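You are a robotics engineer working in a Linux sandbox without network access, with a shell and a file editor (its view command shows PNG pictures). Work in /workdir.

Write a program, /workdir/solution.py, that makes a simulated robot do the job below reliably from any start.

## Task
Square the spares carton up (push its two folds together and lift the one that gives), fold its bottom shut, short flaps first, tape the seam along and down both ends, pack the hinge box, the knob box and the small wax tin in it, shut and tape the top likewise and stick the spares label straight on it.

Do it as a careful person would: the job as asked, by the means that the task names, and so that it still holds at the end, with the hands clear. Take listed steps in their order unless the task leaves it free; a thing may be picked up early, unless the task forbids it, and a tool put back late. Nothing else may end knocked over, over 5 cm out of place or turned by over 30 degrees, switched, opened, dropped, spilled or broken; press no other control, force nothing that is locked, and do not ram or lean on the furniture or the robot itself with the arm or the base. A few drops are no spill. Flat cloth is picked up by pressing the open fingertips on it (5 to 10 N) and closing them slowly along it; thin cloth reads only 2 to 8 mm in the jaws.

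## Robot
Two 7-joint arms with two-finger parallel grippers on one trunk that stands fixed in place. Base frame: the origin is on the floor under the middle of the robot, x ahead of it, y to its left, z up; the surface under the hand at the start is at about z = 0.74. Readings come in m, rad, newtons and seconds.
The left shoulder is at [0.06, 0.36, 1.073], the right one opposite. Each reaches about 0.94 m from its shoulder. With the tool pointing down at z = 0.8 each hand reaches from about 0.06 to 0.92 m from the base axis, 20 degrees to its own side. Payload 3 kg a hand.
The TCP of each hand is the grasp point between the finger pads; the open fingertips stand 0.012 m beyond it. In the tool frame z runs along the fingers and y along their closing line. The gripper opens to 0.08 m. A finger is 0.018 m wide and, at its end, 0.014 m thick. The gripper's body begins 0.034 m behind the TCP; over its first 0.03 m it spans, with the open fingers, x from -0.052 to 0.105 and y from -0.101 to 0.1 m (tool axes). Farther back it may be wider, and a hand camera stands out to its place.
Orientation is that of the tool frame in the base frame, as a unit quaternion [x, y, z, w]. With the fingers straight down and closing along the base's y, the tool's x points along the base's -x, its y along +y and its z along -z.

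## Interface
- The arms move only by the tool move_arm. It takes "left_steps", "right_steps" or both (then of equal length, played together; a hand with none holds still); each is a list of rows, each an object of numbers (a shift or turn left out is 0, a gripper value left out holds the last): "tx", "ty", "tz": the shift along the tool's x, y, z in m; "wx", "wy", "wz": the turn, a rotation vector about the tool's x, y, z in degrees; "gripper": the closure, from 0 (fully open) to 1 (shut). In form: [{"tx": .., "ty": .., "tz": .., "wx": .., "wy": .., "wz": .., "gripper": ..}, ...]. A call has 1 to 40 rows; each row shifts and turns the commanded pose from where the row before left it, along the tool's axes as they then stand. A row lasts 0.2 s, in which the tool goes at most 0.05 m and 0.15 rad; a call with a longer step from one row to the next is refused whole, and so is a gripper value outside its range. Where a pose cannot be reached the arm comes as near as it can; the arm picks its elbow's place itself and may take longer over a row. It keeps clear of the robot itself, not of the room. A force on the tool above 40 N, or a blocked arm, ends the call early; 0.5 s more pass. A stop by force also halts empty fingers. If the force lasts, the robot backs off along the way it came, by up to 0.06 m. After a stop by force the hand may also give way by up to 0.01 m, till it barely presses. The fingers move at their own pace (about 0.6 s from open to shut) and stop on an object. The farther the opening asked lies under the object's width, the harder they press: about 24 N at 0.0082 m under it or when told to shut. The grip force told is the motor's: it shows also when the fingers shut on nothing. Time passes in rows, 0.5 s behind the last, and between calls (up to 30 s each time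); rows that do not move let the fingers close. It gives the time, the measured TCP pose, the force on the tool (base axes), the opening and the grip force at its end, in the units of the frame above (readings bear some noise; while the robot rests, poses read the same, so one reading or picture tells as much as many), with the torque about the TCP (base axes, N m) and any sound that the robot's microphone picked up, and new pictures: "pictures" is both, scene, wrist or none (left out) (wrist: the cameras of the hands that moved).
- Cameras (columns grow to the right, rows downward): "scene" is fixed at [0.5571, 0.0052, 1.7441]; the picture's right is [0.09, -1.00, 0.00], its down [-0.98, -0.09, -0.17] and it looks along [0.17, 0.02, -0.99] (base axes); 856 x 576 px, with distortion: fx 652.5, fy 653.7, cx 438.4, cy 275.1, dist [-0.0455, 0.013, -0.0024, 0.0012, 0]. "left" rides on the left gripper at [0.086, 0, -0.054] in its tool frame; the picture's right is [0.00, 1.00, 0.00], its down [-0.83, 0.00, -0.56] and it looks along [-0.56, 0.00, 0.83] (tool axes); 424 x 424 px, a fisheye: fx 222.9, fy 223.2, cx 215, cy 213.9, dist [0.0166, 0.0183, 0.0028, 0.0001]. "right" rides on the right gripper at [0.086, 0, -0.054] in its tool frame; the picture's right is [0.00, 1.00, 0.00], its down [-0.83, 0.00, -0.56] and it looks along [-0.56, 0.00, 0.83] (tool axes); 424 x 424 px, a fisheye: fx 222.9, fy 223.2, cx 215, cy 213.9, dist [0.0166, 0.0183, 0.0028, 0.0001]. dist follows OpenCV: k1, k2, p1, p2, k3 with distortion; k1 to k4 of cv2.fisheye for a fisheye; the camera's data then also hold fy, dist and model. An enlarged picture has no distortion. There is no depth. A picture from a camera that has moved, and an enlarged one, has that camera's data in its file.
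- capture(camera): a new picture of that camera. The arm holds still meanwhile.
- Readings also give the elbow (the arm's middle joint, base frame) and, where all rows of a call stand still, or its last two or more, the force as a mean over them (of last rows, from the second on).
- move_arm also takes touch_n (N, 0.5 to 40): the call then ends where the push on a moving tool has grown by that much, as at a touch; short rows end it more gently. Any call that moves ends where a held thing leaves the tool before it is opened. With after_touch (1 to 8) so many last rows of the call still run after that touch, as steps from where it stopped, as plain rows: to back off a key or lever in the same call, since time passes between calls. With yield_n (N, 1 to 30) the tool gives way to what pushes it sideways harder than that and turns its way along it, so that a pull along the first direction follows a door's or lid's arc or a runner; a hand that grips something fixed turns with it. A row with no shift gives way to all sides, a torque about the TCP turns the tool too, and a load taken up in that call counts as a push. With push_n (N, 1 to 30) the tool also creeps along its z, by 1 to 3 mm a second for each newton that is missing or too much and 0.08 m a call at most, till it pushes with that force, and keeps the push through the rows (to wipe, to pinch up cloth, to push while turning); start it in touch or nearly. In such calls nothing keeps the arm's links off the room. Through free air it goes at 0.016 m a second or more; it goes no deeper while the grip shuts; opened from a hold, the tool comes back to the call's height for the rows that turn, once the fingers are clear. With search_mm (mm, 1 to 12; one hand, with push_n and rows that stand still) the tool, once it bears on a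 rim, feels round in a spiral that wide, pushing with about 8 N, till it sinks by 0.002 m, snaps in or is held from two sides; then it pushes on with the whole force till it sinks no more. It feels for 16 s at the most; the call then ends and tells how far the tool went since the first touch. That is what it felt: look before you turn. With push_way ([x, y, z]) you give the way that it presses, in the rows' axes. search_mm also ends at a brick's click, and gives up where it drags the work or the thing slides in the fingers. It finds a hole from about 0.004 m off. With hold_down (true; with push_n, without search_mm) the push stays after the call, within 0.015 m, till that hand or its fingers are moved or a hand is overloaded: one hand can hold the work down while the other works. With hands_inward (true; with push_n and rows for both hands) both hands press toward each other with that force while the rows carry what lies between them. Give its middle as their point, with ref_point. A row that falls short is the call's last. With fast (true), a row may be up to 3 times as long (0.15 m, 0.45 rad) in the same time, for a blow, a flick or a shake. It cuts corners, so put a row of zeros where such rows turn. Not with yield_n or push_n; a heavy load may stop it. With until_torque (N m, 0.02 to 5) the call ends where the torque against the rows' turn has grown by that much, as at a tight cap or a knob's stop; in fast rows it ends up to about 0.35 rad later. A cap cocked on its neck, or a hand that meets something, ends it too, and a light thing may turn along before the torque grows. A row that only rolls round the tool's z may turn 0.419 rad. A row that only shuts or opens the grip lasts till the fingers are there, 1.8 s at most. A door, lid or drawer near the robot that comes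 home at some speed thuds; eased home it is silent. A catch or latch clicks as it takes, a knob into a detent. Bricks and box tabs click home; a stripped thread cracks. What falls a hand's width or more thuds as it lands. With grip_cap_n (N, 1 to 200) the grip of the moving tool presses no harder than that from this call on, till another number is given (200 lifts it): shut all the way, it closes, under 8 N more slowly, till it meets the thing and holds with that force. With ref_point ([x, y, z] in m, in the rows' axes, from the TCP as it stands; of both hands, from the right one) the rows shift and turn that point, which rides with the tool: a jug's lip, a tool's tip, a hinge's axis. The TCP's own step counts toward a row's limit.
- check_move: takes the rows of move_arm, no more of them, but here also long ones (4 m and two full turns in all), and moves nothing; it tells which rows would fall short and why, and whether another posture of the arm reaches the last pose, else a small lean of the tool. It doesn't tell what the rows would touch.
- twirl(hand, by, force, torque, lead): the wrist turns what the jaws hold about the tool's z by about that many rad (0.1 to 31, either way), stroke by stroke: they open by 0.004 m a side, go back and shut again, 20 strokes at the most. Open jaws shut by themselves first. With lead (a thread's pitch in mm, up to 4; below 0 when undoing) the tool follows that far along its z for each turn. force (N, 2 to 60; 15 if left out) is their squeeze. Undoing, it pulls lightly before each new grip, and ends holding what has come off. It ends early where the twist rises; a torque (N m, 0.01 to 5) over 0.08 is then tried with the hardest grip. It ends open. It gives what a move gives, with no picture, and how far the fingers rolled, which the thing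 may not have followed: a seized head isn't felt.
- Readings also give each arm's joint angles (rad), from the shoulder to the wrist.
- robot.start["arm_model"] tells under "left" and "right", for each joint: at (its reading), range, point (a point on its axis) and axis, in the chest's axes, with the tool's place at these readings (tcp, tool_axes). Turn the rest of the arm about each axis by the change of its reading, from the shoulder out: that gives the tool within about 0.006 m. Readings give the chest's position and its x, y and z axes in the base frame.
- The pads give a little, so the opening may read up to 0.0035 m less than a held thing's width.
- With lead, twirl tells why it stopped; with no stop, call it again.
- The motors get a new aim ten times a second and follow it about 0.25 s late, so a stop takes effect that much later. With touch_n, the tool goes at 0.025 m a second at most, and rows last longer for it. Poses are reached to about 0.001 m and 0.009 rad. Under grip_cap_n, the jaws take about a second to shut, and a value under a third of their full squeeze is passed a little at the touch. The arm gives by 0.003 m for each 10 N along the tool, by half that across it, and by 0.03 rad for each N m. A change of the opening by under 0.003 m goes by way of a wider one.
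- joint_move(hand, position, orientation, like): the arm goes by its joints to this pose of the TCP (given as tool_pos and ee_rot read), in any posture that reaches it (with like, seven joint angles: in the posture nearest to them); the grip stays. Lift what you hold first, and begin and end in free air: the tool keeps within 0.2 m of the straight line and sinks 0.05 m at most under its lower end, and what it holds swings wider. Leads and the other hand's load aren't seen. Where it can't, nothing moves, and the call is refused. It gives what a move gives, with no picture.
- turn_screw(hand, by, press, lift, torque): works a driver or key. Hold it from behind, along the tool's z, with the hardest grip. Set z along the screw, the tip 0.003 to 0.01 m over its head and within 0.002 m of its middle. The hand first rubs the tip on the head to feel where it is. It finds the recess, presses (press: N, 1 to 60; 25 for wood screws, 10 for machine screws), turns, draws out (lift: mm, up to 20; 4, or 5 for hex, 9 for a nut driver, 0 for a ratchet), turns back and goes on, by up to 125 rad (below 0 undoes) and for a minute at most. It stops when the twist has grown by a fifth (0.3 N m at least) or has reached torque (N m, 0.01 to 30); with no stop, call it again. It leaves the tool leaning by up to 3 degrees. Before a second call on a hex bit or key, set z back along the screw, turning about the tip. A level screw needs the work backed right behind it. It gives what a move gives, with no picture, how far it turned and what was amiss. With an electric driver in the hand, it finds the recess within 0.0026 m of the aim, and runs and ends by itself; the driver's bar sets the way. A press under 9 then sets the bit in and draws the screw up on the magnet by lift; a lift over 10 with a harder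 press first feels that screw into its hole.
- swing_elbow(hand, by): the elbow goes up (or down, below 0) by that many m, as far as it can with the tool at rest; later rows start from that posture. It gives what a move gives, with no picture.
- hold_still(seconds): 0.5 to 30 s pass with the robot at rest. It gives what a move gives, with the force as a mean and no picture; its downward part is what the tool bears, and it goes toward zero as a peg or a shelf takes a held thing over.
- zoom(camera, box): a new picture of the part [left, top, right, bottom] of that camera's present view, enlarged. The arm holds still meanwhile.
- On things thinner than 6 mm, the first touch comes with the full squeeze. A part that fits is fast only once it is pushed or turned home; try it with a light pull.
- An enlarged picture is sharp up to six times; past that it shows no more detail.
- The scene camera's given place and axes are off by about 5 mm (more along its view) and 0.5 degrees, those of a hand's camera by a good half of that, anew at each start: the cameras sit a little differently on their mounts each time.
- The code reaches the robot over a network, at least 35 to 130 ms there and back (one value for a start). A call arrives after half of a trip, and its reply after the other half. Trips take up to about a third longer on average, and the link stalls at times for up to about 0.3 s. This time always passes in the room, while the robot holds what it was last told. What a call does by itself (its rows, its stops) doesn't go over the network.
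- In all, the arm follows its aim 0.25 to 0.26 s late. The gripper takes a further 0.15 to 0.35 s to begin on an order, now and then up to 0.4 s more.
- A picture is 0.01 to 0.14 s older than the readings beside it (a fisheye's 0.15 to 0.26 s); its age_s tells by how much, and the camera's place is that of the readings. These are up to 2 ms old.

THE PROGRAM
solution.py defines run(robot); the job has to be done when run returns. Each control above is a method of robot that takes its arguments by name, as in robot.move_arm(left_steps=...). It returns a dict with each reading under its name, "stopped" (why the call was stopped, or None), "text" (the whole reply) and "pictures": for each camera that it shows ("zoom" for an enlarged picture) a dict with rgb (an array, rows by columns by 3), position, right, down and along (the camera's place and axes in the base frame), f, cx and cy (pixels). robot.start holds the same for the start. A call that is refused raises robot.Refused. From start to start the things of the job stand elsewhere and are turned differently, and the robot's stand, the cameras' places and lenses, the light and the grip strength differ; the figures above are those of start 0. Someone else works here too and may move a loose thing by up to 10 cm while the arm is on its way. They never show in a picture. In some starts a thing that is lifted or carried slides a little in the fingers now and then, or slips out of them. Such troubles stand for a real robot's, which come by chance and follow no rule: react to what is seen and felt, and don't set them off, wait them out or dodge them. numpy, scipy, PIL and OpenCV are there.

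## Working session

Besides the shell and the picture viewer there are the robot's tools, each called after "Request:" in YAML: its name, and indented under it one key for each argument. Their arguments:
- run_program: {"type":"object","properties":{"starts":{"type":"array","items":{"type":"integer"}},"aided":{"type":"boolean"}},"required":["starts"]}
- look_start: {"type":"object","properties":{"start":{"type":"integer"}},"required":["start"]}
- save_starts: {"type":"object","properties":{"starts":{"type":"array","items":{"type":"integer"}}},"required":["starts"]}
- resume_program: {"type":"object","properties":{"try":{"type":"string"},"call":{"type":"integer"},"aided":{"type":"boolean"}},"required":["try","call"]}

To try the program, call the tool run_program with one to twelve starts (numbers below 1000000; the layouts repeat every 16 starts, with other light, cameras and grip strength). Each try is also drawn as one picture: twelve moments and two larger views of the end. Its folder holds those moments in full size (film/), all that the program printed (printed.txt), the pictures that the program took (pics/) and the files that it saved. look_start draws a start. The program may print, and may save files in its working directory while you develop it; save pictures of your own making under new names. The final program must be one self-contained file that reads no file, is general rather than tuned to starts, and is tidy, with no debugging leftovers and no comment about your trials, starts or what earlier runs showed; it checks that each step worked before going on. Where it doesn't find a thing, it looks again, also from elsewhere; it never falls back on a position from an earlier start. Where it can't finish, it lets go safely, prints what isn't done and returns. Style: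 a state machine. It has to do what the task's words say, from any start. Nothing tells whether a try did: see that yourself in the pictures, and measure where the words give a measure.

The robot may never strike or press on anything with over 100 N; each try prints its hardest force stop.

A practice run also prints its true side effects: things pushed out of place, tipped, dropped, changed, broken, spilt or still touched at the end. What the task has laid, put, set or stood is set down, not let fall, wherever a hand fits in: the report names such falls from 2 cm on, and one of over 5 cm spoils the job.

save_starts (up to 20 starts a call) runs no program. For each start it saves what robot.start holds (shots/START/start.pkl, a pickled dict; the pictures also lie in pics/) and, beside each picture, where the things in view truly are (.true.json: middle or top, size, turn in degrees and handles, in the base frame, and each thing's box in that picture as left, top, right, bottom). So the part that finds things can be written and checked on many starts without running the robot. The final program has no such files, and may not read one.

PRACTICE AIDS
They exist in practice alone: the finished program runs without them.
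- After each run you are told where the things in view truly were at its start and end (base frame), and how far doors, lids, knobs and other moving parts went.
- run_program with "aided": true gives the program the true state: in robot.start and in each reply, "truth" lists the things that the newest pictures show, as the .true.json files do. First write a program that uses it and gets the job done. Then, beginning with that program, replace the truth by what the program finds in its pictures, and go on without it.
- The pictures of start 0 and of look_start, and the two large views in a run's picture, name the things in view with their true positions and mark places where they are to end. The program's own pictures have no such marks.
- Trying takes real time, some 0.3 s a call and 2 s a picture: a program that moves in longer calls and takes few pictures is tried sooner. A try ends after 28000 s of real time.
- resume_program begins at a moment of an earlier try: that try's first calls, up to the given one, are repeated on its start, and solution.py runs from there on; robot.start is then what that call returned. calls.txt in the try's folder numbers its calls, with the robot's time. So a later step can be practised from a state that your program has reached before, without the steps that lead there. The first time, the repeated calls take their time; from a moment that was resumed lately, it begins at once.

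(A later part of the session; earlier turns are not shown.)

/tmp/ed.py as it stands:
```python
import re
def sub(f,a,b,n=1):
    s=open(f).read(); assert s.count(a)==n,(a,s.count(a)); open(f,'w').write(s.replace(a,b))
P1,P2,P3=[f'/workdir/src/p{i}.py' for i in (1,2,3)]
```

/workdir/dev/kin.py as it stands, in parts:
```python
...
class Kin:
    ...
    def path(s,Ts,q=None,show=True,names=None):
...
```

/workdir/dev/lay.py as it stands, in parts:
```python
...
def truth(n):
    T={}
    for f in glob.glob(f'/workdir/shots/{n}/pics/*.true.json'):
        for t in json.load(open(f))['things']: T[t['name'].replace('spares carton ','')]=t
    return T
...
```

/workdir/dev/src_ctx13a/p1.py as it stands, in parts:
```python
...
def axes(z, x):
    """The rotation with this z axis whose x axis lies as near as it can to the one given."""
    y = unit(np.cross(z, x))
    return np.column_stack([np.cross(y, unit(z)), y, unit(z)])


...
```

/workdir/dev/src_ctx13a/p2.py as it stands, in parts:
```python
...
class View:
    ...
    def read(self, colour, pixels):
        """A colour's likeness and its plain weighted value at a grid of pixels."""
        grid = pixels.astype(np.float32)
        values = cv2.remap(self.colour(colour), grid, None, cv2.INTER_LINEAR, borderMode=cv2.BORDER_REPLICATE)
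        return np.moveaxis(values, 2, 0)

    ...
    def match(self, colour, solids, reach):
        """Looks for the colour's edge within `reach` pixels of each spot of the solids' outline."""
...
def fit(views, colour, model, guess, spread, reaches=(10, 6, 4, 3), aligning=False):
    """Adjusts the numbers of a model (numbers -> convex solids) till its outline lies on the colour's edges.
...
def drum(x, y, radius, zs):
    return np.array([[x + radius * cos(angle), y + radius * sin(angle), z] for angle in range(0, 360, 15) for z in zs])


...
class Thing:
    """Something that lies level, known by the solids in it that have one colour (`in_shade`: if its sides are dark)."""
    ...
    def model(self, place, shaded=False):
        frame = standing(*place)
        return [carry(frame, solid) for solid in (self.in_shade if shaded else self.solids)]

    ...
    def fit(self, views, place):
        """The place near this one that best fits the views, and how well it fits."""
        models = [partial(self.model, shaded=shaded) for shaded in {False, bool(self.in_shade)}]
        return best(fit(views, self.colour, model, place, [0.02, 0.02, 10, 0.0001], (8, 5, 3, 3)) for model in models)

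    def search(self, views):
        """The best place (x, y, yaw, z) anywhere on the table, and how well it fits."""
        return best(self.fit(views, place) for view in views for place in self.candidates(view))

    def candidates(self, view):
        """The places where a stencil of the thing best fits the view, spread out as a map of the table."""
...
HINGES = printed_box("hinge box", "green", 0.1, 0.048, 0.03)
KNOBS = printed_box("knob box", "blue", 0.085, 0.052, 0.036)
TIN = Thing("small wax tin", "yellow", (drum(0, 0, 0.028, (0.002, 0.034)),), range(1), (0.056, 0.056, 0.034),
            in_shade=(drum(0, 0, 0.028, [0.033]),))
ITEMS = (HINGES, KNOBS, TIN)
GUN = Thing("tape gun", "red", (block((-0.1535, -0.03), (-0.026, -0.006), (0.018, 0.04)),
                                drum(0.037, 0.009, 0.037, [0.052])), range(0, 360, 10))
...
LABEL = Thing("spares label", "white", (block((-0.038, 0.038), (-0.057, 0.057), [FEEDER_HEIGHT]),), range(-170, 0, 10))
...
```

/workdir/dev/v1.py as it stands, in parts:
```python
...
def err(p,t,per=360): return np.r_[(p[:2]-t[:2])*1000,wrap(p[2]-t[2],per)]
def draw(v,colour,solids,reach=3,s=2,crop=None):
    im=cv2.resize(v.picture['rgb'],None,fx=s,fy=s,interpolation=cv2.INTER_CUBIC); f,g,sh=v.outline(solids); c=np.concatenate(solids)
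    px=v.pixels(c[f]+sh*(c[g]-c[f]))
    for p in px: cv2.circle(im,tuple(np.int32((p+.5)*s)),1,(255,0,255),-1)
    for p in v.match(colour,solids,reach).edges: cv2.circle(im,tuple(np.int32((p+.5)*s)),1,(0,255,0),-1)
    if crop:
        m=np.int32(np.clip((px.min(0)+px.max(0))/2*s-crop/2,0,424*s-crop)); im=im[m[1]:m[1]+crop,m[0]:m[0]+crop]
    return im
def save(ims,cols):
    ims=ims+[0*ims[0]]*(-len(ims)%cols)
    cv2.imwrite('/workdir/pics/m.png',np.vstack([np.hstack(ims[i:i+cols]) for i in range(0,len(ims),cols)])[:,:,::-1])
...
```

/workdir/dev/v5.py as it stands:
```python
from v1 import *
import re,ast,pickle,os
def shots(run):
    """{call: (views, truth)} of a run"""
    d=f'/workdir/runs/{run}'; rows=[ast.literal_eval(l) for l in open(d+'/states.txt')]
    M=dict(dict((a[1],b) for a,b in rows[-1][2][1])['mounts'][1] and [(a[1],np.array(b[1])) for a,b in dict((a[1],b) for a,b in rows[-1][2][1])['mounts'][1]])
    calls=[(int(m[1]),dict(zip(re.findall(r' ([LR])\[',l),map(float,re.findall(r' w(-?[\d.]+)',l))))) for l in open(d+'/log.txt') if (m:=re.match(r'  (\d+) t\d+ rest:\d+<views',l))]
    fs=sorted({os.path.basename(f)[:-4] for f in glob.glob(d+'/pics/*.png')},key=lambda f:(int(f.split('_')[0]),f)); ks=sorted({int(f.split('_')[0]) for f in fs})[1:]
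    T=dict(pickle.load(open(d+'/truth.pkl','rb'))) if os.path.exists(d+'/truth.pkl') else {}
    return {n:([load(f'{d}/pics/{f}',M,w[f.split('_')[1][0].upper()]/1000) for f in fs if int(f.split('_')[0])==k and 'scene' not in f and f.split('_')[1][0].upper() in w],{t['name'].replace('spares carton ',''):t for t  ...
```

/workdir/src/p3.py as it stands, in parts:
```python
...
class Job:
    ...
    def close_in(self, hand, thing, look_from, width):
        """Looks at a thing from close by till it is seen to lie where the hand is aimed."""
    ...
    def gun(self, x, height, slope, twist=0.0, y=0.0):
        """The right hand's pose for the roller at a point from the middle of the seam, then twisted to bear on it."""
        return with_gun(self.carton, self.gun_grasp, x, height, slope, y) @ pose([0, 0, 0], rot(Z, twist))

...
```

```bash
cd /workdir/dev; cat > v16.py <<'E'
from v5 import *
# close looks at the tin in all recent runs: score and error
import sys
ims=[]
for d in sorted(glob.glob('/workdir/runs/05[018]_*')):
    run=os.path.basename(d)
    try: S=shots(run)
    except Exception as e: print(run,e); continue
    L=open(d+'/log.txt').read()
    for m in re.finditer(r'  (\d+) t\d+ rest:\d+<views:\d+<close_in[^\n]*\n(    fit (\w+)[^\n]*|SETBACK[^\n]*tin)',L):
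        if m[3] not in ('yellow',None): continue
        n=int(m[1])
        if n not in S: continue
        V,T=S[n]
        if 'small wax tin' not in T or not V: continue
        t=np.array(T['small wax tin']['centre']); z=.74 if t[2]<.763 else .7525
        o=''
        for sh in (False,True):
            p,s=fit(V,TIN.colour,partial(TIN.model,shaded=sh),[t[0]+.002,t[1]-.002,0,z],[0.02, 0.02, 10, 0.0001], (8, 5, 3, 3))
            o+=f' {s:.2f} {(p[:2]-t[:2])*1000}'
        p,s=TIN.fit(V,[t[0]+.002,t[1]-.002,0,z])
        print(run,n,o,'tilt %.0f'%np.degrees(np.arccos(-V[0].axes[2,2])))
        if s<.62: ims.append(draw(V[0],'yellow',TIN.model([t[0],t[1],0,z]),s=3,crop=360))
save(ims[:12],4)
E
python3 v16.py
```

```text
050_start256 33  0.45 [-1.  -3.6] 0.74 [-0.9 -2.3] tilt 45
050_start256 45  0.39 [-2.1  2.1] 0.46 [-2.1 -0.9] tilt 34
050_start256 226  0.56 [-1.7  0.5] 0.92 [-1.1 -0.9] tilt 35
050_start258 9  0.53 [-1.8 -0.5] 0.61 [-1. -2.] tilt 11
050_start258 19  0.71 [ 0.4 -1.3] 0.94 [ 0.4 -1. ] tilt 11
050_start258 202  0.49 [-0.   3.1] 1.00 [1.  2.2] tilt 34
050_start261 52  1.00 [ 1.6 -1.1] 1.00 [ 1.6 -1.1] tilt 7
050_start261 230  0.61 [-1.8  2.2] 1.00 [-1.2  1.6] tilt 34
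050_start261 251  0.61 [-0.6  2.1] 1.00 [-0.1  1.5] tilt 34
050_start263 193  0.52 [0.1 0.4] 1.00 [ 1.4 -0.8] tilt 34
050_start264 199  0.55 [0.2 0.2] 0.85 [ 0.6 -2.1] tilt 34
050_start267 21  0.41 [-1.2  0.7] 0.73 [ 0.8 -0.2] tilt 39
050_start267 267  0.46 [0.1 1.3] 0.67 [ 0.1 -1.5] tilt 34
050_start270 210  0.54 [0.3 1.8] 0.98 [ 0.9 -0. ] tilt 34
051_start273 48  0.45 [ 3.9 -1.4] 0.44 [0.6 0.2] tilt 11
051_start273 59  0.50 [ 3.3 -1.4] 0.46 [-0.  -2.6] tilt 55
051_start275 9  0.51 [-1.1  1.7] 0.88 [-0.4 -0.7] tilt 34
051_start275 211  0.52 [-1.8  1.3] 0.75 [-0.9 -0.9] tilt 34
051_start276 33  0.53 [-2.4 -1.3] 0.56 [-1.3 -2.9] tilt 11
051_start276 43  0.66 [2.5 0.2] 0.75 [ 3.  -2.7] tilt 54
051_start276 230  0.56 [0.2 0.5] 0.98 [ 1.2 -0.6] tilt 35
051_start278 21  0.84 [-0.9 -0.8] 1.00 [-0.8 -0.5] tilt 11
051_start278 37  0.50 [-0.5  1. ] 0.87 [ 0.7 -0.4] tilt 39
051_start278 216  0.56 [0.1 1.5] 0.89 [ 0.4 -0. ] tilt 34
051_start281 61  0.48 [-1.3  1.1] 0.57 [-0.7 -1.3] tilt 11
051_start281 72  0.50 [-2. -0.] 0.56 [-1.1 -1.3] tilt 11
051_start281 83  0.60 [ 0.3 -1.5] 0.66 [ 0.2 -1.4] tilt 11
051_start281 259  0.46 [-0.2  3.2] 0.58 [1.6 0.9] tilt 34
051_start282 22  0.56 [0.  2.6] 1.00 [0.9 1. ] tilt 34
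051_start282 218  0.55 [-1.3  2.9] 0.86 [-0.1  2.1] tilt 34
051_start284 275  0.42 [0.3 1.3] 0.63 [ 1.4 -1.7] tilt 40
051_start287 21  0.56 [-3.4  1.5] 0.66 [-3.   1.4] tilt 11
051_start287 31  0.63 [-0.2 -1.3] 0.67 [-1.7 -4.8] tilt 55
051_start288 53  0.47 [-1.  -2.4] 0.67 [-0.6 -1.4] tilt 45
051_start288 65  0.46 [0.8 3.3] 0.74 [1.3 2.1] tilt 34
051_start288 246  0.56 [-0.2  1.3] 0.91 [0.7 0.5] tilt 34
051_start290 9  0.57 [-1.  -0.6] 0.66 [-0.5 -1.8] tilt 11
051_start290 20  0.87 [ 0.4 -2.2] 1.00 [ 0.4 -1.8] tilt 11
051_start290 201  0.61 [0.7 2.2] 0.97 [1.4 1.4] tilt 34
051_start293 43  0.44 [-0.4 -2.4] 0.49 [-0.5 -2.6] tilt 7
051_start293 220  0.46 [-1.5 -0.5] 0.83 [ 0.2 -2.5] tilt 35
058_start256 33  0.46 [-1.5 -3.2] 0.74 [-0.8 -2.3] tilt 45
058_start256 45  0.42 [-1.5  2.1] 0.54 [-1.6  1.3] tilt 34
058_start256 242  0.00 [ 2. -2.] 0.00 [ 2. -2.] tilt 34
058_start273 34  0.48 [1.8 0.5] 0.48 [1.8 0.4] tilt 1
058_start273 46  0.45 [1.5 0.7] 0.48 [1.4 0.7] tilt 1
058_start273 58  0.44 [ 3.6 -1.4] 0.44 [0.3 0.1] tilt 11
058_start273 79  0.47 [1.2 0.6] 0.48 [1.1 0.6] tilt 1
058_start273 265  0.00 [ 2. -2.] 0.00 [ 2. -2.] tilt 34
058_start285 210  0.49 [-0.8  0.8] 0.71 [-0.  -1.9] tilt 34
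058_start287 21  0.54 [-3.3  1.8] 0.68 [-2.9  1.4] tilt 11
058_start287 31  0.55 [-0.3 -1.2] 0.67 [-1.7 -4.3] tilt 50
058_start287 253  0.00 [ 2. -2.] 0.00 [ 2. -2.] tilt 34
058_start288 34  0.46 [-0.9 -2.3] 0.76 [-0.  -1.5] tilt 45
058_start288 46  0.45 [0.5 2.4] 0.63 [0.7 1.5] tilt 34
058_start288 236  0.00 [ 2. -2.] 0.00 [ 2. -2.] tilt 34
058_start293 43  0.46 [-0.9 -3.5] 0.49 [-0.9 -3.4] tilt 6
058_start293 228  0.00 [ 2. -2.] 0.00 [ 2. -2.] tilt 34
058_start294 21  0.96 [-0.7 -1.5] 1.00 [-0.8 -1.3] tilt 11
058_start294 252  0.00 [ 2. -2.] 0.00 [ 2. -2.] tilt 34
058_start295 196  0.00 [ 2. -2.] 0.00 [ 2. -2.] tilt 34
058_start296 220  0.56 [-1.   1.9] 0.98 [-0.7  0.4] tilt 34
058_start297 43  0.53 [-1.8  0.3] 0.64 [-1.1 -1.2] tilt 11
058_start297 54  0.85 [-1.3 -0.9] 1.00 [-1.2 -0.5] tilt 11
058_start297 245  0.49 [-1.5  1.1] 0.77 [-1.3 -0. ] tilt 34
058_start298 22  0.58 [ 0.1 -1. ] 0.97 [ 0.8 -2.3] tilt 34
058_start298 271  0.00 [ 2. -2.] 0.00 [ 2. -2.] tilt 34
```

View /workdir/pics/m.png

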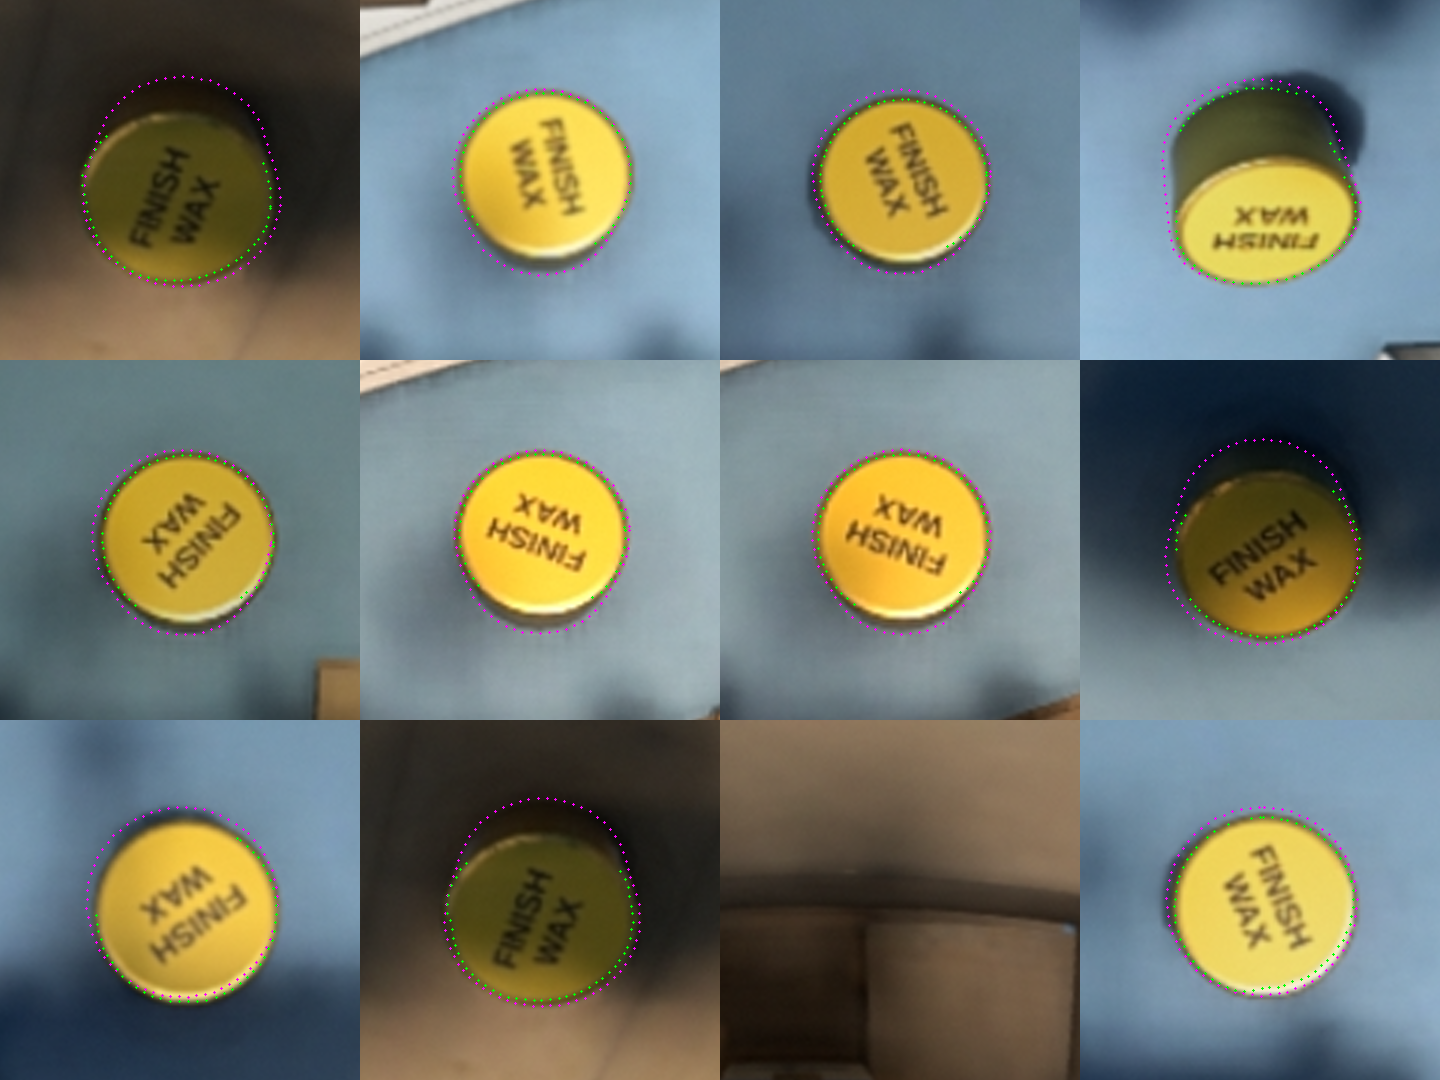

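```bash
cd /workdir/dev; cat > v17.py <<'E'
from v5 import *
C=[]
for d in sorted(glob.glob('/workdir/runs/0[45]*_*')):
    run=os.path.basename(d)
    if run[:3] not in ('047','050','051','058'): continue
    try: S=shots(run)
    except Exception as e: continue
    L=open(d+'/log.txt').read()
    for m in re.finditer(r'  (\d+) t\d+ rest:\d+<views:\d+<(close_in|table_views)[^\n]*\n(    fit (\w+)[^\n]*|SETBACK[^\n]*tin)',L):
        n=int(m[1])
        if m[2]=='close_in' and m[4] not in ('yellow',None): continue
        if m[2]!='close_in' and n>3: continue
        if n not in S or (run[:3]=='058' and n>190): continue
        V,T=S[n]
        if 'small wax tin' not in T or not V: continue
        C.append((m[2],V,np.array(T['small wax tin']['centre'])))
print(len(C))
for r1,r2,h in ((.028,.028,.033),(.0275,.0275,.033),(.027,.027,.033),(.0275,.027,.034),(.0275,.0268,.033),(.027,.0265,.033),(.028,.027,.033),(.028,.0265,.033)):
    th=Thing("t","yellow",(drum(0,0,r1,(0.002,0.034)),),range(1),(0.056,0.056,0.034),in_shade=(drum(0,0,r2,[h]),))
    for kind in ('close_in','table_views'):
        R=[]
        for k,V,t in C:
            if k!=kind: continue
            z=.74 if t[2]<.763 else .7525
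            p,s=th.fit(V,[t[0]+.002,t[1]-.002,0,z]); R.append((s,np.linalg.norm(p[:2]-t[:2])*1000))
        R=np.array(R); print(r1,r2,h,kind[:5],len(R),'scores',np.round(np.percentile(R[:,0],[0,5,10,25,50])*100),'err',np.percentile(R[:,1],[50,90,100]))
E
python3 v17.py
```

```text
113
0.028 0.028 0.033 close 74 scores [43. 46. 48. 59. 74.] err [1.8 3.5 5.1]
0.028 0.028 0.033 table 39 scores [ 83.  86.  87.  93. 100.] err [1.9 2.6 3.8]
0.0275 0.0275 0.033 close 74 scores [52. 62. 70. 80. 92.] err [1.3 2.8 4.2]
0.0275 0.0275 0.033 table 39 scores [ 83.  87.  89.  95. 100.] err [1.6 2.6 3.7]
0.027 0.027 0.033 close 74 scores [63. 77. 81. 86. 95.] err [1.5 2.7 3.6]
0.027 0.027 0.033 table 39 scores [ 82.  90.  93.  95. 100.] err [1.5 2.6 3.9]
0.0275 0.027 0.034 close 74 scores [69. 74. 80. 86. 95.] err [1.4 2.8 3.3]
0.0275 0.027 0.034 table 39 scores [ 82.  85.  88.  95. 100.] err [1.6 3.  3.4]
0.0275 0.0268 0.033 close 74 scores [64. 79. 80. 87. 93.] err [1.4 2.9 3.5]
0.0275 0.0268 0.033 table 39 scores [ 82.  86.  88.  95. 100.] err [1.6 2.8 3.6]
0.027 0.0265 0.033 close 74 scores [62. 65. 67. 79. 88.] err [1.4 2.7 3.6]
0.027 0.0265 0.033 table 39 scores [ 82.  90.  93.  95. 100.] err [1.6 2.8 3.9]
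0.028 0.027 0.033 close 74 scores [63. 77. 81. 86. 95.] err [1.5 2.7 3.6]
0.028 0.027 0.033 table 39 scores [ 79.  83.  86.  94. 100.] err [1.6 2.7 4.2]
0.028 0.0265 0.033 close 74 scores [56. 63. 67. 78. 86.] err [1.4 3.  3.6]
0.028 0.0265 0.033 table 39 scores [ 79.  82.  86.  94. 100.] err [1.6 3.1 4.2]
```

```bash
cd /workdir; cat > /tmp/e.py <<'E'
exec(open('/tmp/ed.py').read())
sub(P2,'''(drum(0, 0, 0.028, (0.002, 0.034)),), range(1), (0.056, 0.056, 0.034),
            in_shade=(drum(0, 0, 0.028, [0.033]),))''','''(drum(0, 0, 0.027, (0.002, 0.034)),), range(1), (0.056, 0.056, 0.034),
            in_shade=(drum(0, 0, 0.027, [0.033]),))''')
E
python3 /tmp/e.py; cat > dev/sc.py <<'E'
# sc.py GLOB..: best score of each look, by caller and colour
import sys,glob,re,collections,numpy as np
D=collections.defaultdict(list)
for g in sys.argv[1:]:
  for d in sorted(glob.glob('/workdir/runs/'+g)):
    try: L=open(d+'/log.txt').read()
    except: continue
    for m in re.finditer(r'  (\d+) t\d+ rest:\d+<views:\d+<(\w+)[^\n]*\n((?:    fit[^\n]*\n)*)',L):
        B={}
        for c,s in re.findall(r'fit ([\w ]+) \[.*?score ([\d.]+)',m[3]): B[c]=max(B.get(c,0),float(s))
        if not B: D[m[2],'none'].append((0,d[-12:],m[1]))
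        for c,s in B.items(): D[m[2],c].append((s,d[-12:],m[1]))
for k,v in sorted(D.items()):
    v.sort(); print(k,len(v),'med %.2f'%v[len(v)//2][0],[f'{s:.2f} {r[:3]}/{r[-3:]}:{n}' for s,r,n in v[:5]])
E
python3 dev/sc.py '05[018]_*'; grep -h SETBACK runs/05[018]_*/log.txt | cut -c1-110 | sort | uniq -c | sort -rn
```

```text
('close_in', 'blue') 60 med 1.00 ['0.90 058/293:212', '0.96 051/293:205', '0.96 058/273:249', '0.97 050/267:252', '0.97 050/267:9']
('close_in', 'green') 59 med 1.00 ['0.83 058/273:224', '0.84 051/293:21', '0.84 058/293:21', '0.86 058/293:187', '0.90 058/293:31']
('close_in', 'none') 1 med 0.00 ['0.00 058/273:58']
('close_in', 'red') 82 med 0.74 ['0.52 058/295:258', '0.53 051/284:125', '0.55 058/294:106', '0.56 058/295:94', '0.57 050/263:101']
('close_in', 'white') 26 med 0.91 ['0.69 050/261:351', '0.69 051/278:316', '0.78 050/264:299', '0.78 058/287:394', '0.79 051/276:327']
('close_in', 'yellow') 66 med 0.77 ['0.46 051/273:48', '0.48 058/273:46', '0.48 058/273:79', '0.50 051/293:43', '0.50 058/273:34']
('fetch_gun', 'none') 21 med 0.00 ['0.00 050/261:321', '0.00 050/264:115', '0.00 051/273:187', '0.00 051/273:222', '0.00 051/273:258']
('fetch_gun', 'red') 48 med 0.49 ['0.45 051/287:267', '0.46 050/256:295', '0.46 051/273:152', '0.46 051/281:175', '0.46 051/284:344']
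('fetch_label', 'none') 26 med 0.00 ['0.00 050/256:333', '0.00 050/258:310', '0.00 050/261:360', '0.00 050/263:300', '0.00 050/264:308']
('inspect', 'none') 234 med 0.00 ['0.00 050/256:165', '0.00 050/256:183', '0.00 050/256:269', '0.00 050/256:319', '0.00 050/256:351']
('inspect', 'shaded card') 411 med 0.81 ['0.47 051/281:41', '0.61 058/294:280', '0.62 051/276:251', '0.62 051/278:114', '0.62 058/294:97']
('inspect', 'white') 6 med 0.83 ['0.51 050/267:414', '0.52 050/263:340', '0.82 050/261:399', '0.83 050/256:372', '0.83 050/258:349']
('inspect', 'white on card') 3 med 0.98 ['0.98 051/276:367', '0.98 051/288:384', '1.00 051/290:340']
('look_at_flat', 'card') 53 med 0.76 ['0.59 051/273:77', '0.59 051/287:49', '0.59 058/287:49', '0.60 051/293:60', '0.65 051/276:60']
('look_at_flat', 'none') 9 med 0.00 ['0.00 050/258:30', '0.00 050/261:63', '0.00 050/270:45', '0.00 051/273:70', '0.00 051/278:54']
('look_inside', 'blue') 29 med 0.97 ['0.79 050/270:205', '0.79 058/273:260', '0.89 050/267:262', '0.90 058/293:223', '0.92 051/281:254']
('look_inside', 'green') 126 med 0.97 ['0.92 050/270:190', '0.94 050/263:204', '0.94 050/267:239', '0.94 050/267:247', '0.94 050/267:262']
('look_inside', 'none') 11 med 0.00 ['0.00 050/267:220', '0.00 050/267:224', '0.00 051/275:183', '0.00 051/284:226', '0.00 051/284:230']
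('look_inside', 'yellow') 22 med 0.59 ['0.46 051/284:286', '0.48 050/261:262', '0.50 051/276:241', '0.50 051/281:270', '0.52 050/256:237']
('pull_nearer', 'green') 8 med 0.99 ['0.84 051/293:28', '0.85 058/293:28', '0.96 051/281:28', '0.99 050/261:36', '0.99 051/285:28']
('pull_nearer', 'yellow') 9 med 0.63 ['0.48 051/273:55', '0.56 051/281:79', '0.58 051/276:40', '0.58 051/281:68', '0.63 058/287:28']
('survey', 'card') 31 med 0.81 ['0.69 051/287:6', '0.71 058/287:6', '0.75 050/261:6', '0.76 051/290:6', '0.77 051/293:6']
('survey', 'none') 31 med 0.00 ['0.00 050/256:4', '0.00 050/258:4', '0.00 050/261:4', '0.00 050/263:4', '0.00 050/264:4']
('table_views', 'blue') 51 med 0.94 ['0.75 058/296:2', '0.77 051/287:2', '0.77 058/287:2', '0.78 051/284:2', '0.79 050/267:2']
('table_views', 'card') 42 med 0.80 ['0.60 051/287:2', '0.60 058/287:2', '0.65 058/295:2', '0.65 058/296:2', '0.67 050/261:2']
('table_views', 'green') 45 med 0.92 ['0.49 050/261:2', '0.60 058/293:2', '0.61 051/293:2', '0.64 050/267:222', '0.68 051/273:2']
('table_views', 'none') 15 med 0.00 ['0.00 058/299:101', '0.00 058/299:103', '0.00 058/299:105', '0.00 058/299:109', '0.00 058/299:111']
('table_views', 'red') 88 med 0.83 ['0.75 051/282:189', '0.76 051/282:2', '0.76 051/287:140', '0.76 051/287:247', '0.76 058/287:138']
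('table_views', 'white') 31 med 0.99 ['0.65 050/261:2', '0.67 051/284:2', '0.70 058/295:2', '0.76 058/296:2', '0.80 051/275:2']
('table_views', 'yellow') 52 med 0.97 ['0.62 050/267:222', '0.67 058/273:2', '0.69 051/273:2', '0.79 058/298:2', '0.81 058/273:43']
     11 SETBACK tape_far_end: Setback('the tape did not run')
      7 SETBACK press_label: Setback('the right hand fell short of its aim')
      5 SETBACK take_stock: Setback('the tape gun is not to be seen')
      5 SETBACK take_stock: Setback('the carton is not as it should be')
      4 SETBACK return_gun: Setback('the fingers came down on something by the tape gun')
      4 SETBACK press_label: Setback('the label is not seen to sit straight')
      4 SETBACK pack: Setback('the arm stopped in row 7 (left hand): the held thing left the tool; the commanded pose 
      3 SETBACK pack: Setback('the fingers came down on something by the knob box')
      3 SETBACK clear_space: Setback('the small wax tin is out of reach')
      2 SETBACK fetch_gun: Setback('the tape gun slipped out')
      2 SETBACK clear_space: Setback('the arm stopped in row 7 (left hand): the held thing left the tool; the commande
      1 SETBACK return_gun: Setback('the arm stopped in row 6 (right hand): the force on the tool passed its limit at 
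      1 SETBACK pack: Setback('the fingers missed the small wax tin')
      1 SETBACK pack: Setback('the fingers missed the hinge box')
      1 SETBACK pack: Setback('the arm stopped in row 8 (left hand): the held thing left the tool; the commanded pose 
      1 SETBACK make_room: Setback('the carton is not as it should be')
      1 SETBACK fetch_gun: Setback('the arm stopped in row 7 (right hand): the held thing left the tool; the commanded
      1 SETBACK fetch_gun: Setback('the arm stopped in row 40 (right hand): the held thing left the tool; the commande
      1 SETBACK fetch_gun: Setback('the arm stopped in row 10 (right hand): the held thing left the tool; the commande
      1 SETBACK clear_space: Setback('the small wax tin is not where it was')
      1 SETBACK clear_space: Setback('the hinge box will not slide')
      1 SETBACK clear_space: Setback('the fingers missed the knob box')
      1 SETBACK clear_space: Setback('the fingers came down on something by the small wax tin')
      1 SETBACK clear_space: Setback('the fingers came down on something by the knob box')
      1 SETBACK clear_space: Setback('the fingers came down on something by the hinge box')
      1 SETBACK check_tape: Setback('the tape does not cover the seam')
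```

```bash
cd /workdir; sed -n 700,724p src/p3.py; cd dev; cat > v18.py <<'E'
from v5 import *
C=[]
for d in sorted(glob.glob('/workdir/runs/0[45]*_*')):
    run=os.path.basename(d)
    if run[:3] not in ('047','050','051','058'): continue
    try: S=shots(run)
    except Exception as e: continue
    L=open(d+'/log.txt').read()
    first=re.search(r'STATE check_tape after call (\d+)',L); first=int(first[1]) if first else 999
    for m in re.finditer(r'  (\d+) t\d+ rest:\d+<views:\d+<(close_in|table_views)[^\n]*\n    fit (\w+)',L):
        n=int(m[1])
        if m[2]=='close_in' and m[3]!='red': continue
        if m[2]!='close_in' and n>3: continue
        if n not in S or (run[:3]=='058' and n>first): continue
        V,T=S[n]
        if 'red tape gun' not in T or not V: continue
        t=T['red tape gun']; C.append((m[2],V,np.array([*t['centre'][:2],t['yaw'],.74])))
print(len(C)); pickle.dump([(k,[(v.hand,v.picture,v.mount,v.gap) for v in V],t) for k,V,t in C],open('/tmp/gun.pkl','wb'))
R=[(GUN.fit(V,t)[1],i) for i,(k,V,t) in enumerate(C) if k=='close_in']; R.sort()
save([draw(C[i][1][0],'red',GUN.model(GUN.fit(C[i][1],C[i][2])[0]),s=2,reach=4)[:600,150:700] for s,i in R[:3]+R[-3:]],3)
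print(R[:3],R[-3:])
E
python3 v18.py
```

```text
    def roller_place(self):
        """Where the roller is, from the middle of the seam."""
        gun = np.linalg.inv(self.carton.frame) @ self.arms.at("right") @ np.linalg.inv(self.gun_grasp)
        return carry(gun, GUN_ROLLER) - self.carton.top * Z

    def see_gun_in_hand(self, views):
        """Notes how the head-heavy gun has settled between the fingers. Returns whether it is fit for work so."""
        def handle(numbers):
            return [carry(self.arms.at("right") @ np.linalg.inv(sagged(*numbers)), GUN_HANDLE)]

        if self.arms.width("right") < HANDLE - 0.006:
            raise Setback("the gun has slipped out")
        numbers, score = fit(views, GUN.colour, handle, np.zeros(4), [8, 0.003, 0.003, 2], (24, 16, 10, 6, 4, 3))
        if score < 0.28 or abs(numbers[0]) > 7:
            return False
        self.gun_grasp = sagged(*numbers[:2])
        return True

    def meet(self, normal, distance, newtons):
        """Puts the roller against the carton's face that lies at a distance along its normal. Returns its place."""
        self.arms.push("right", -self.carton.frame[:3, :3] @ normal, newtons, seconds=4)
        if abs(self.roller_place() @ normal - distance - ROLLER_RADIUS) > 0.022:
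            raise Setback("the roller does not meet the carton")
        return self.roller_place()
122
[(np.float64(0.5142857142857142), 3), (np.float64(0.5213675213675214), 16), (np.float64(0.5274261603375527), 75)] [(np.float64(0.9020408163265307), 26), (np.float64(0.9181034482758621), 8), (np.float64(0.927038626609442), 25)]
```

View /workdir/pics/m.png

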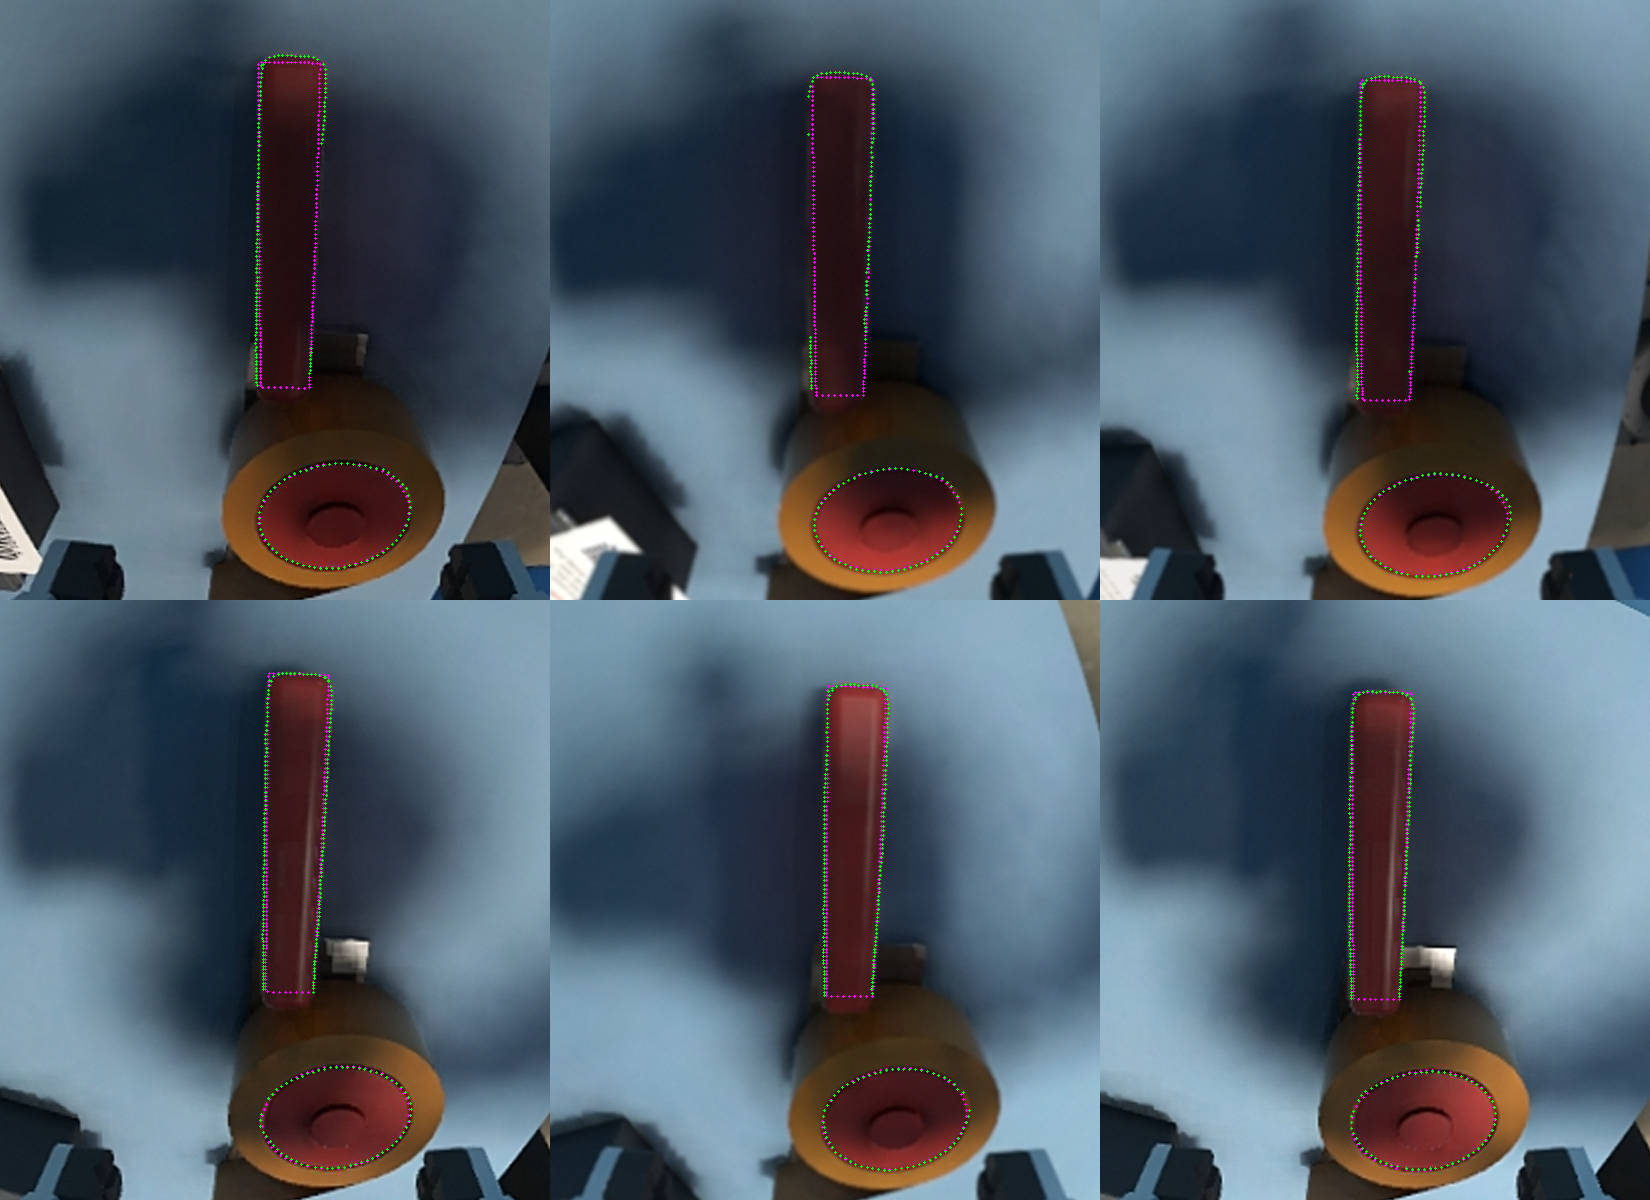

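```bash
cd /workdir/dev; cat > v19.py <<'E'
from v5 import *
import multiprocessing as mp
def one(d):
    run=os.path.basename(d); out=[]
    try: S=shots(run)
    except Exception as e: return out
    if 2 not in S: return out
    V,T=S[2]
    if not T: return out
    for v in V: v.mount=np.zeros(6)
    for th,nm,per in ((GUN,'red tape gun',360),(LABEL,'spares label',360),(HINGES,'hinge box',180),(KNOBS,'knob box',180),(TIN,'small wax tin',1e-9)):
        if nm not in T: continue
        t=np.array([*T[nm]['centre'][:2],T[nm]['yaw']]); good=bad=0; bp=None
        for v in V:
            for c in th.candidates(v):
                p,s=th.fit(V,c); e=err(p,t,per)
                if np.hypot(*e[:2])<15 and abs(e[2])<10: good=max(good,s)
                elif s>bad: bad,bp=s,p
        out.append((nm,round(good-bad,2),run,round(good,2),round(bad,2)))
    return out
ds={}
for d in sorted(glob.glob('/workdir/runs/0[345]*_*')):
    if os.path.exists(d+'/truth.pkl') and os.path.exists(d+'/states.txt') and 'STATE survey after call 0' in open(d+'/log.txt').read(200): ds[d.split('_')[-1]]=d
R=sum(mp.Pool(6).map(one,list(ds.values())),[])
for nm in sorted({r[0] for r in R}):
    r=sorted(x for x in R if x[0]==nm); print(nm,len(r),[(float(a),b,float(c),float(d)) for _,a,b,c,d in r[:6]],'worst false',max(x[4] for x in r),'worst true',min(x[3] for x in r))
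E
nproc; time python3 v19.py
```

```text
2
hinge box 47 [(0.32, '050_start261', 0.49, 0.17), (0.35, '041_start213', 0.83, 0.48), (0.39, '049_start228', 0.9, 0.51), (0.41, '058_start293', 0.6, 0.18), (0.44, '051_start276', 0.95, 0.51), (0.46, '051_start278', 0.97, 0.51)] worst false 0.51 worst true 0.49
knob box 47 [(0.21, '047_start262', 0.71, 0.5), (0.29, '058_start294', 0.79, 0.5), (0.35, '042_start230', 0.85, 0.5), (0.37, '051_start278', 0.87, 0.5), (0.41, '036_start205', 0.73, 0.32), (0.44, '051_start276', 0.94, 0.5)] worst false 0.5 worst true 0.67
red tape gun 44 [(0.03, '047_start257', 0.9, 0.87), (0.07, '058_start273', 0.94, 0.87), (0.09, '039_start209', 0.96, 0.87), (0.25, '047_start266', 0.91, 0.66), (0.27, '045_start252', 0.75, 0.47), (0.3, '042_start226', 0.82, 0.52)] worst false 0.87 worst true 0.75
small wax tin 47 [(0.71, '039_start209', 0.71, 0.0), (0.73, '047_start266', 0.73, 0.0), (0.74, '045_start254', 0.93, 0.2), (0.74, '058_start273', 0.74, 0.0), (0.75, '045_start252', 0.96, 0.21), (0.76, '047_start262', 0.76, 0.0)] worst false 0.21 worst true 0.71
spares label 47 [(0.31, '045_start255', 0.74, 0.43), (0.34, '050_start261', 0.65, 0.31), (0.39, '047_start262', 0.74, 0.35), (0.4, '051_start284', 0.67, 0.27), (0.41, '058_start296', 0.76, 0.35), (0.42, '058_start295', 0.7, 0.28)] worst false 0.5 worst true 0.65
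real	1m36.938s
user	3m3.051s
sys	0m6.579s
```

```bash
cd /workdir/dev; cat > v20.py <<'E'
from v5 import *
ims=[]
for run,th in (('047_start257',GUN),('047_start266',GUN),('058_start294',KNOBS),('051_start276',HINGES),('050_start261',HINGES)):
    V,T=shots(run)[2]
    for v in V: v.mount=np.zeros(6)
    F=[th.fit(V,c) for v in V for c in th.candidates(v)]; F.sort(key=lambda f:-f[1])
    G=[F[0]]+[f for f in F if np.linalg.norm(f[0][:2]-F[0][0][:2])>.02][:1]
    for p,s in G:
        M=[v.match(th.colour,th.model(p),3) for v in V]
        print(run,th.name,p*[1000,1000,1,1],round(s,2),[(len(m.edges),m.shown,m.spots) for m in M])
    for v in V: ims.append(draw(v,th.colour,[x for p,s in G for x in th.model(p)],s=1))
save(ims,4)
E
python3 v20.py
```

```text
047_start257 tape gun [ 672.1 -539.6   65.6    0.7] 0.9 [(0, np.int64(0), 29), (70, np.int64(71), 71)]
047_start257 tape gun [ 624.4 -719.6  244.7    0.7] 0.87 [(0, np.int64(0), 29), (38, np.int64(39), 61)]
047_start266 tape gun [ 619.7 -499.4   79.6    0.7] 0.91 [(0, np.int64(0), 25), (70, np.int64(76), 76)]
047_start266 tape gun [ 616.9 -683.2  258.5    0.7] 0.66 [(0, np.int64(0), 28), (34, np.int64(47), 63)]
058_start294 knob box [735.1 231.  167.3   0.7] 0.79 [(31, np.int64(32), 32), (18, np.int64(20), 20)]
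058_start294 knob box [515.1 420.7  -0.3   0.7] 0.5 [(18, np.int64(36), 36), (0, np.int64(0), 17)]
051_start276 hinge box [773.  309.9  35.6   0.7] 0.95 [(32, np.int64(32), 32), (9, np.int64(9), 17)]
051_start276 hinge box [514.4 419.1   0.3   0.7] 0.51 [(20, np.int64(39), 39), (0, np.int64(0), 19)]
050_start261 hinge box [890.7 146.2  68.9   0.7] 0.49 [(26, np.int64(28), 28), (17, np.int64(19), 19)]
050_start261 hinge box [582.5 658.5  61.2   0.7] 0.17 [(5, np.int64(24), 24), (0, np.int64(0), 11)]
```

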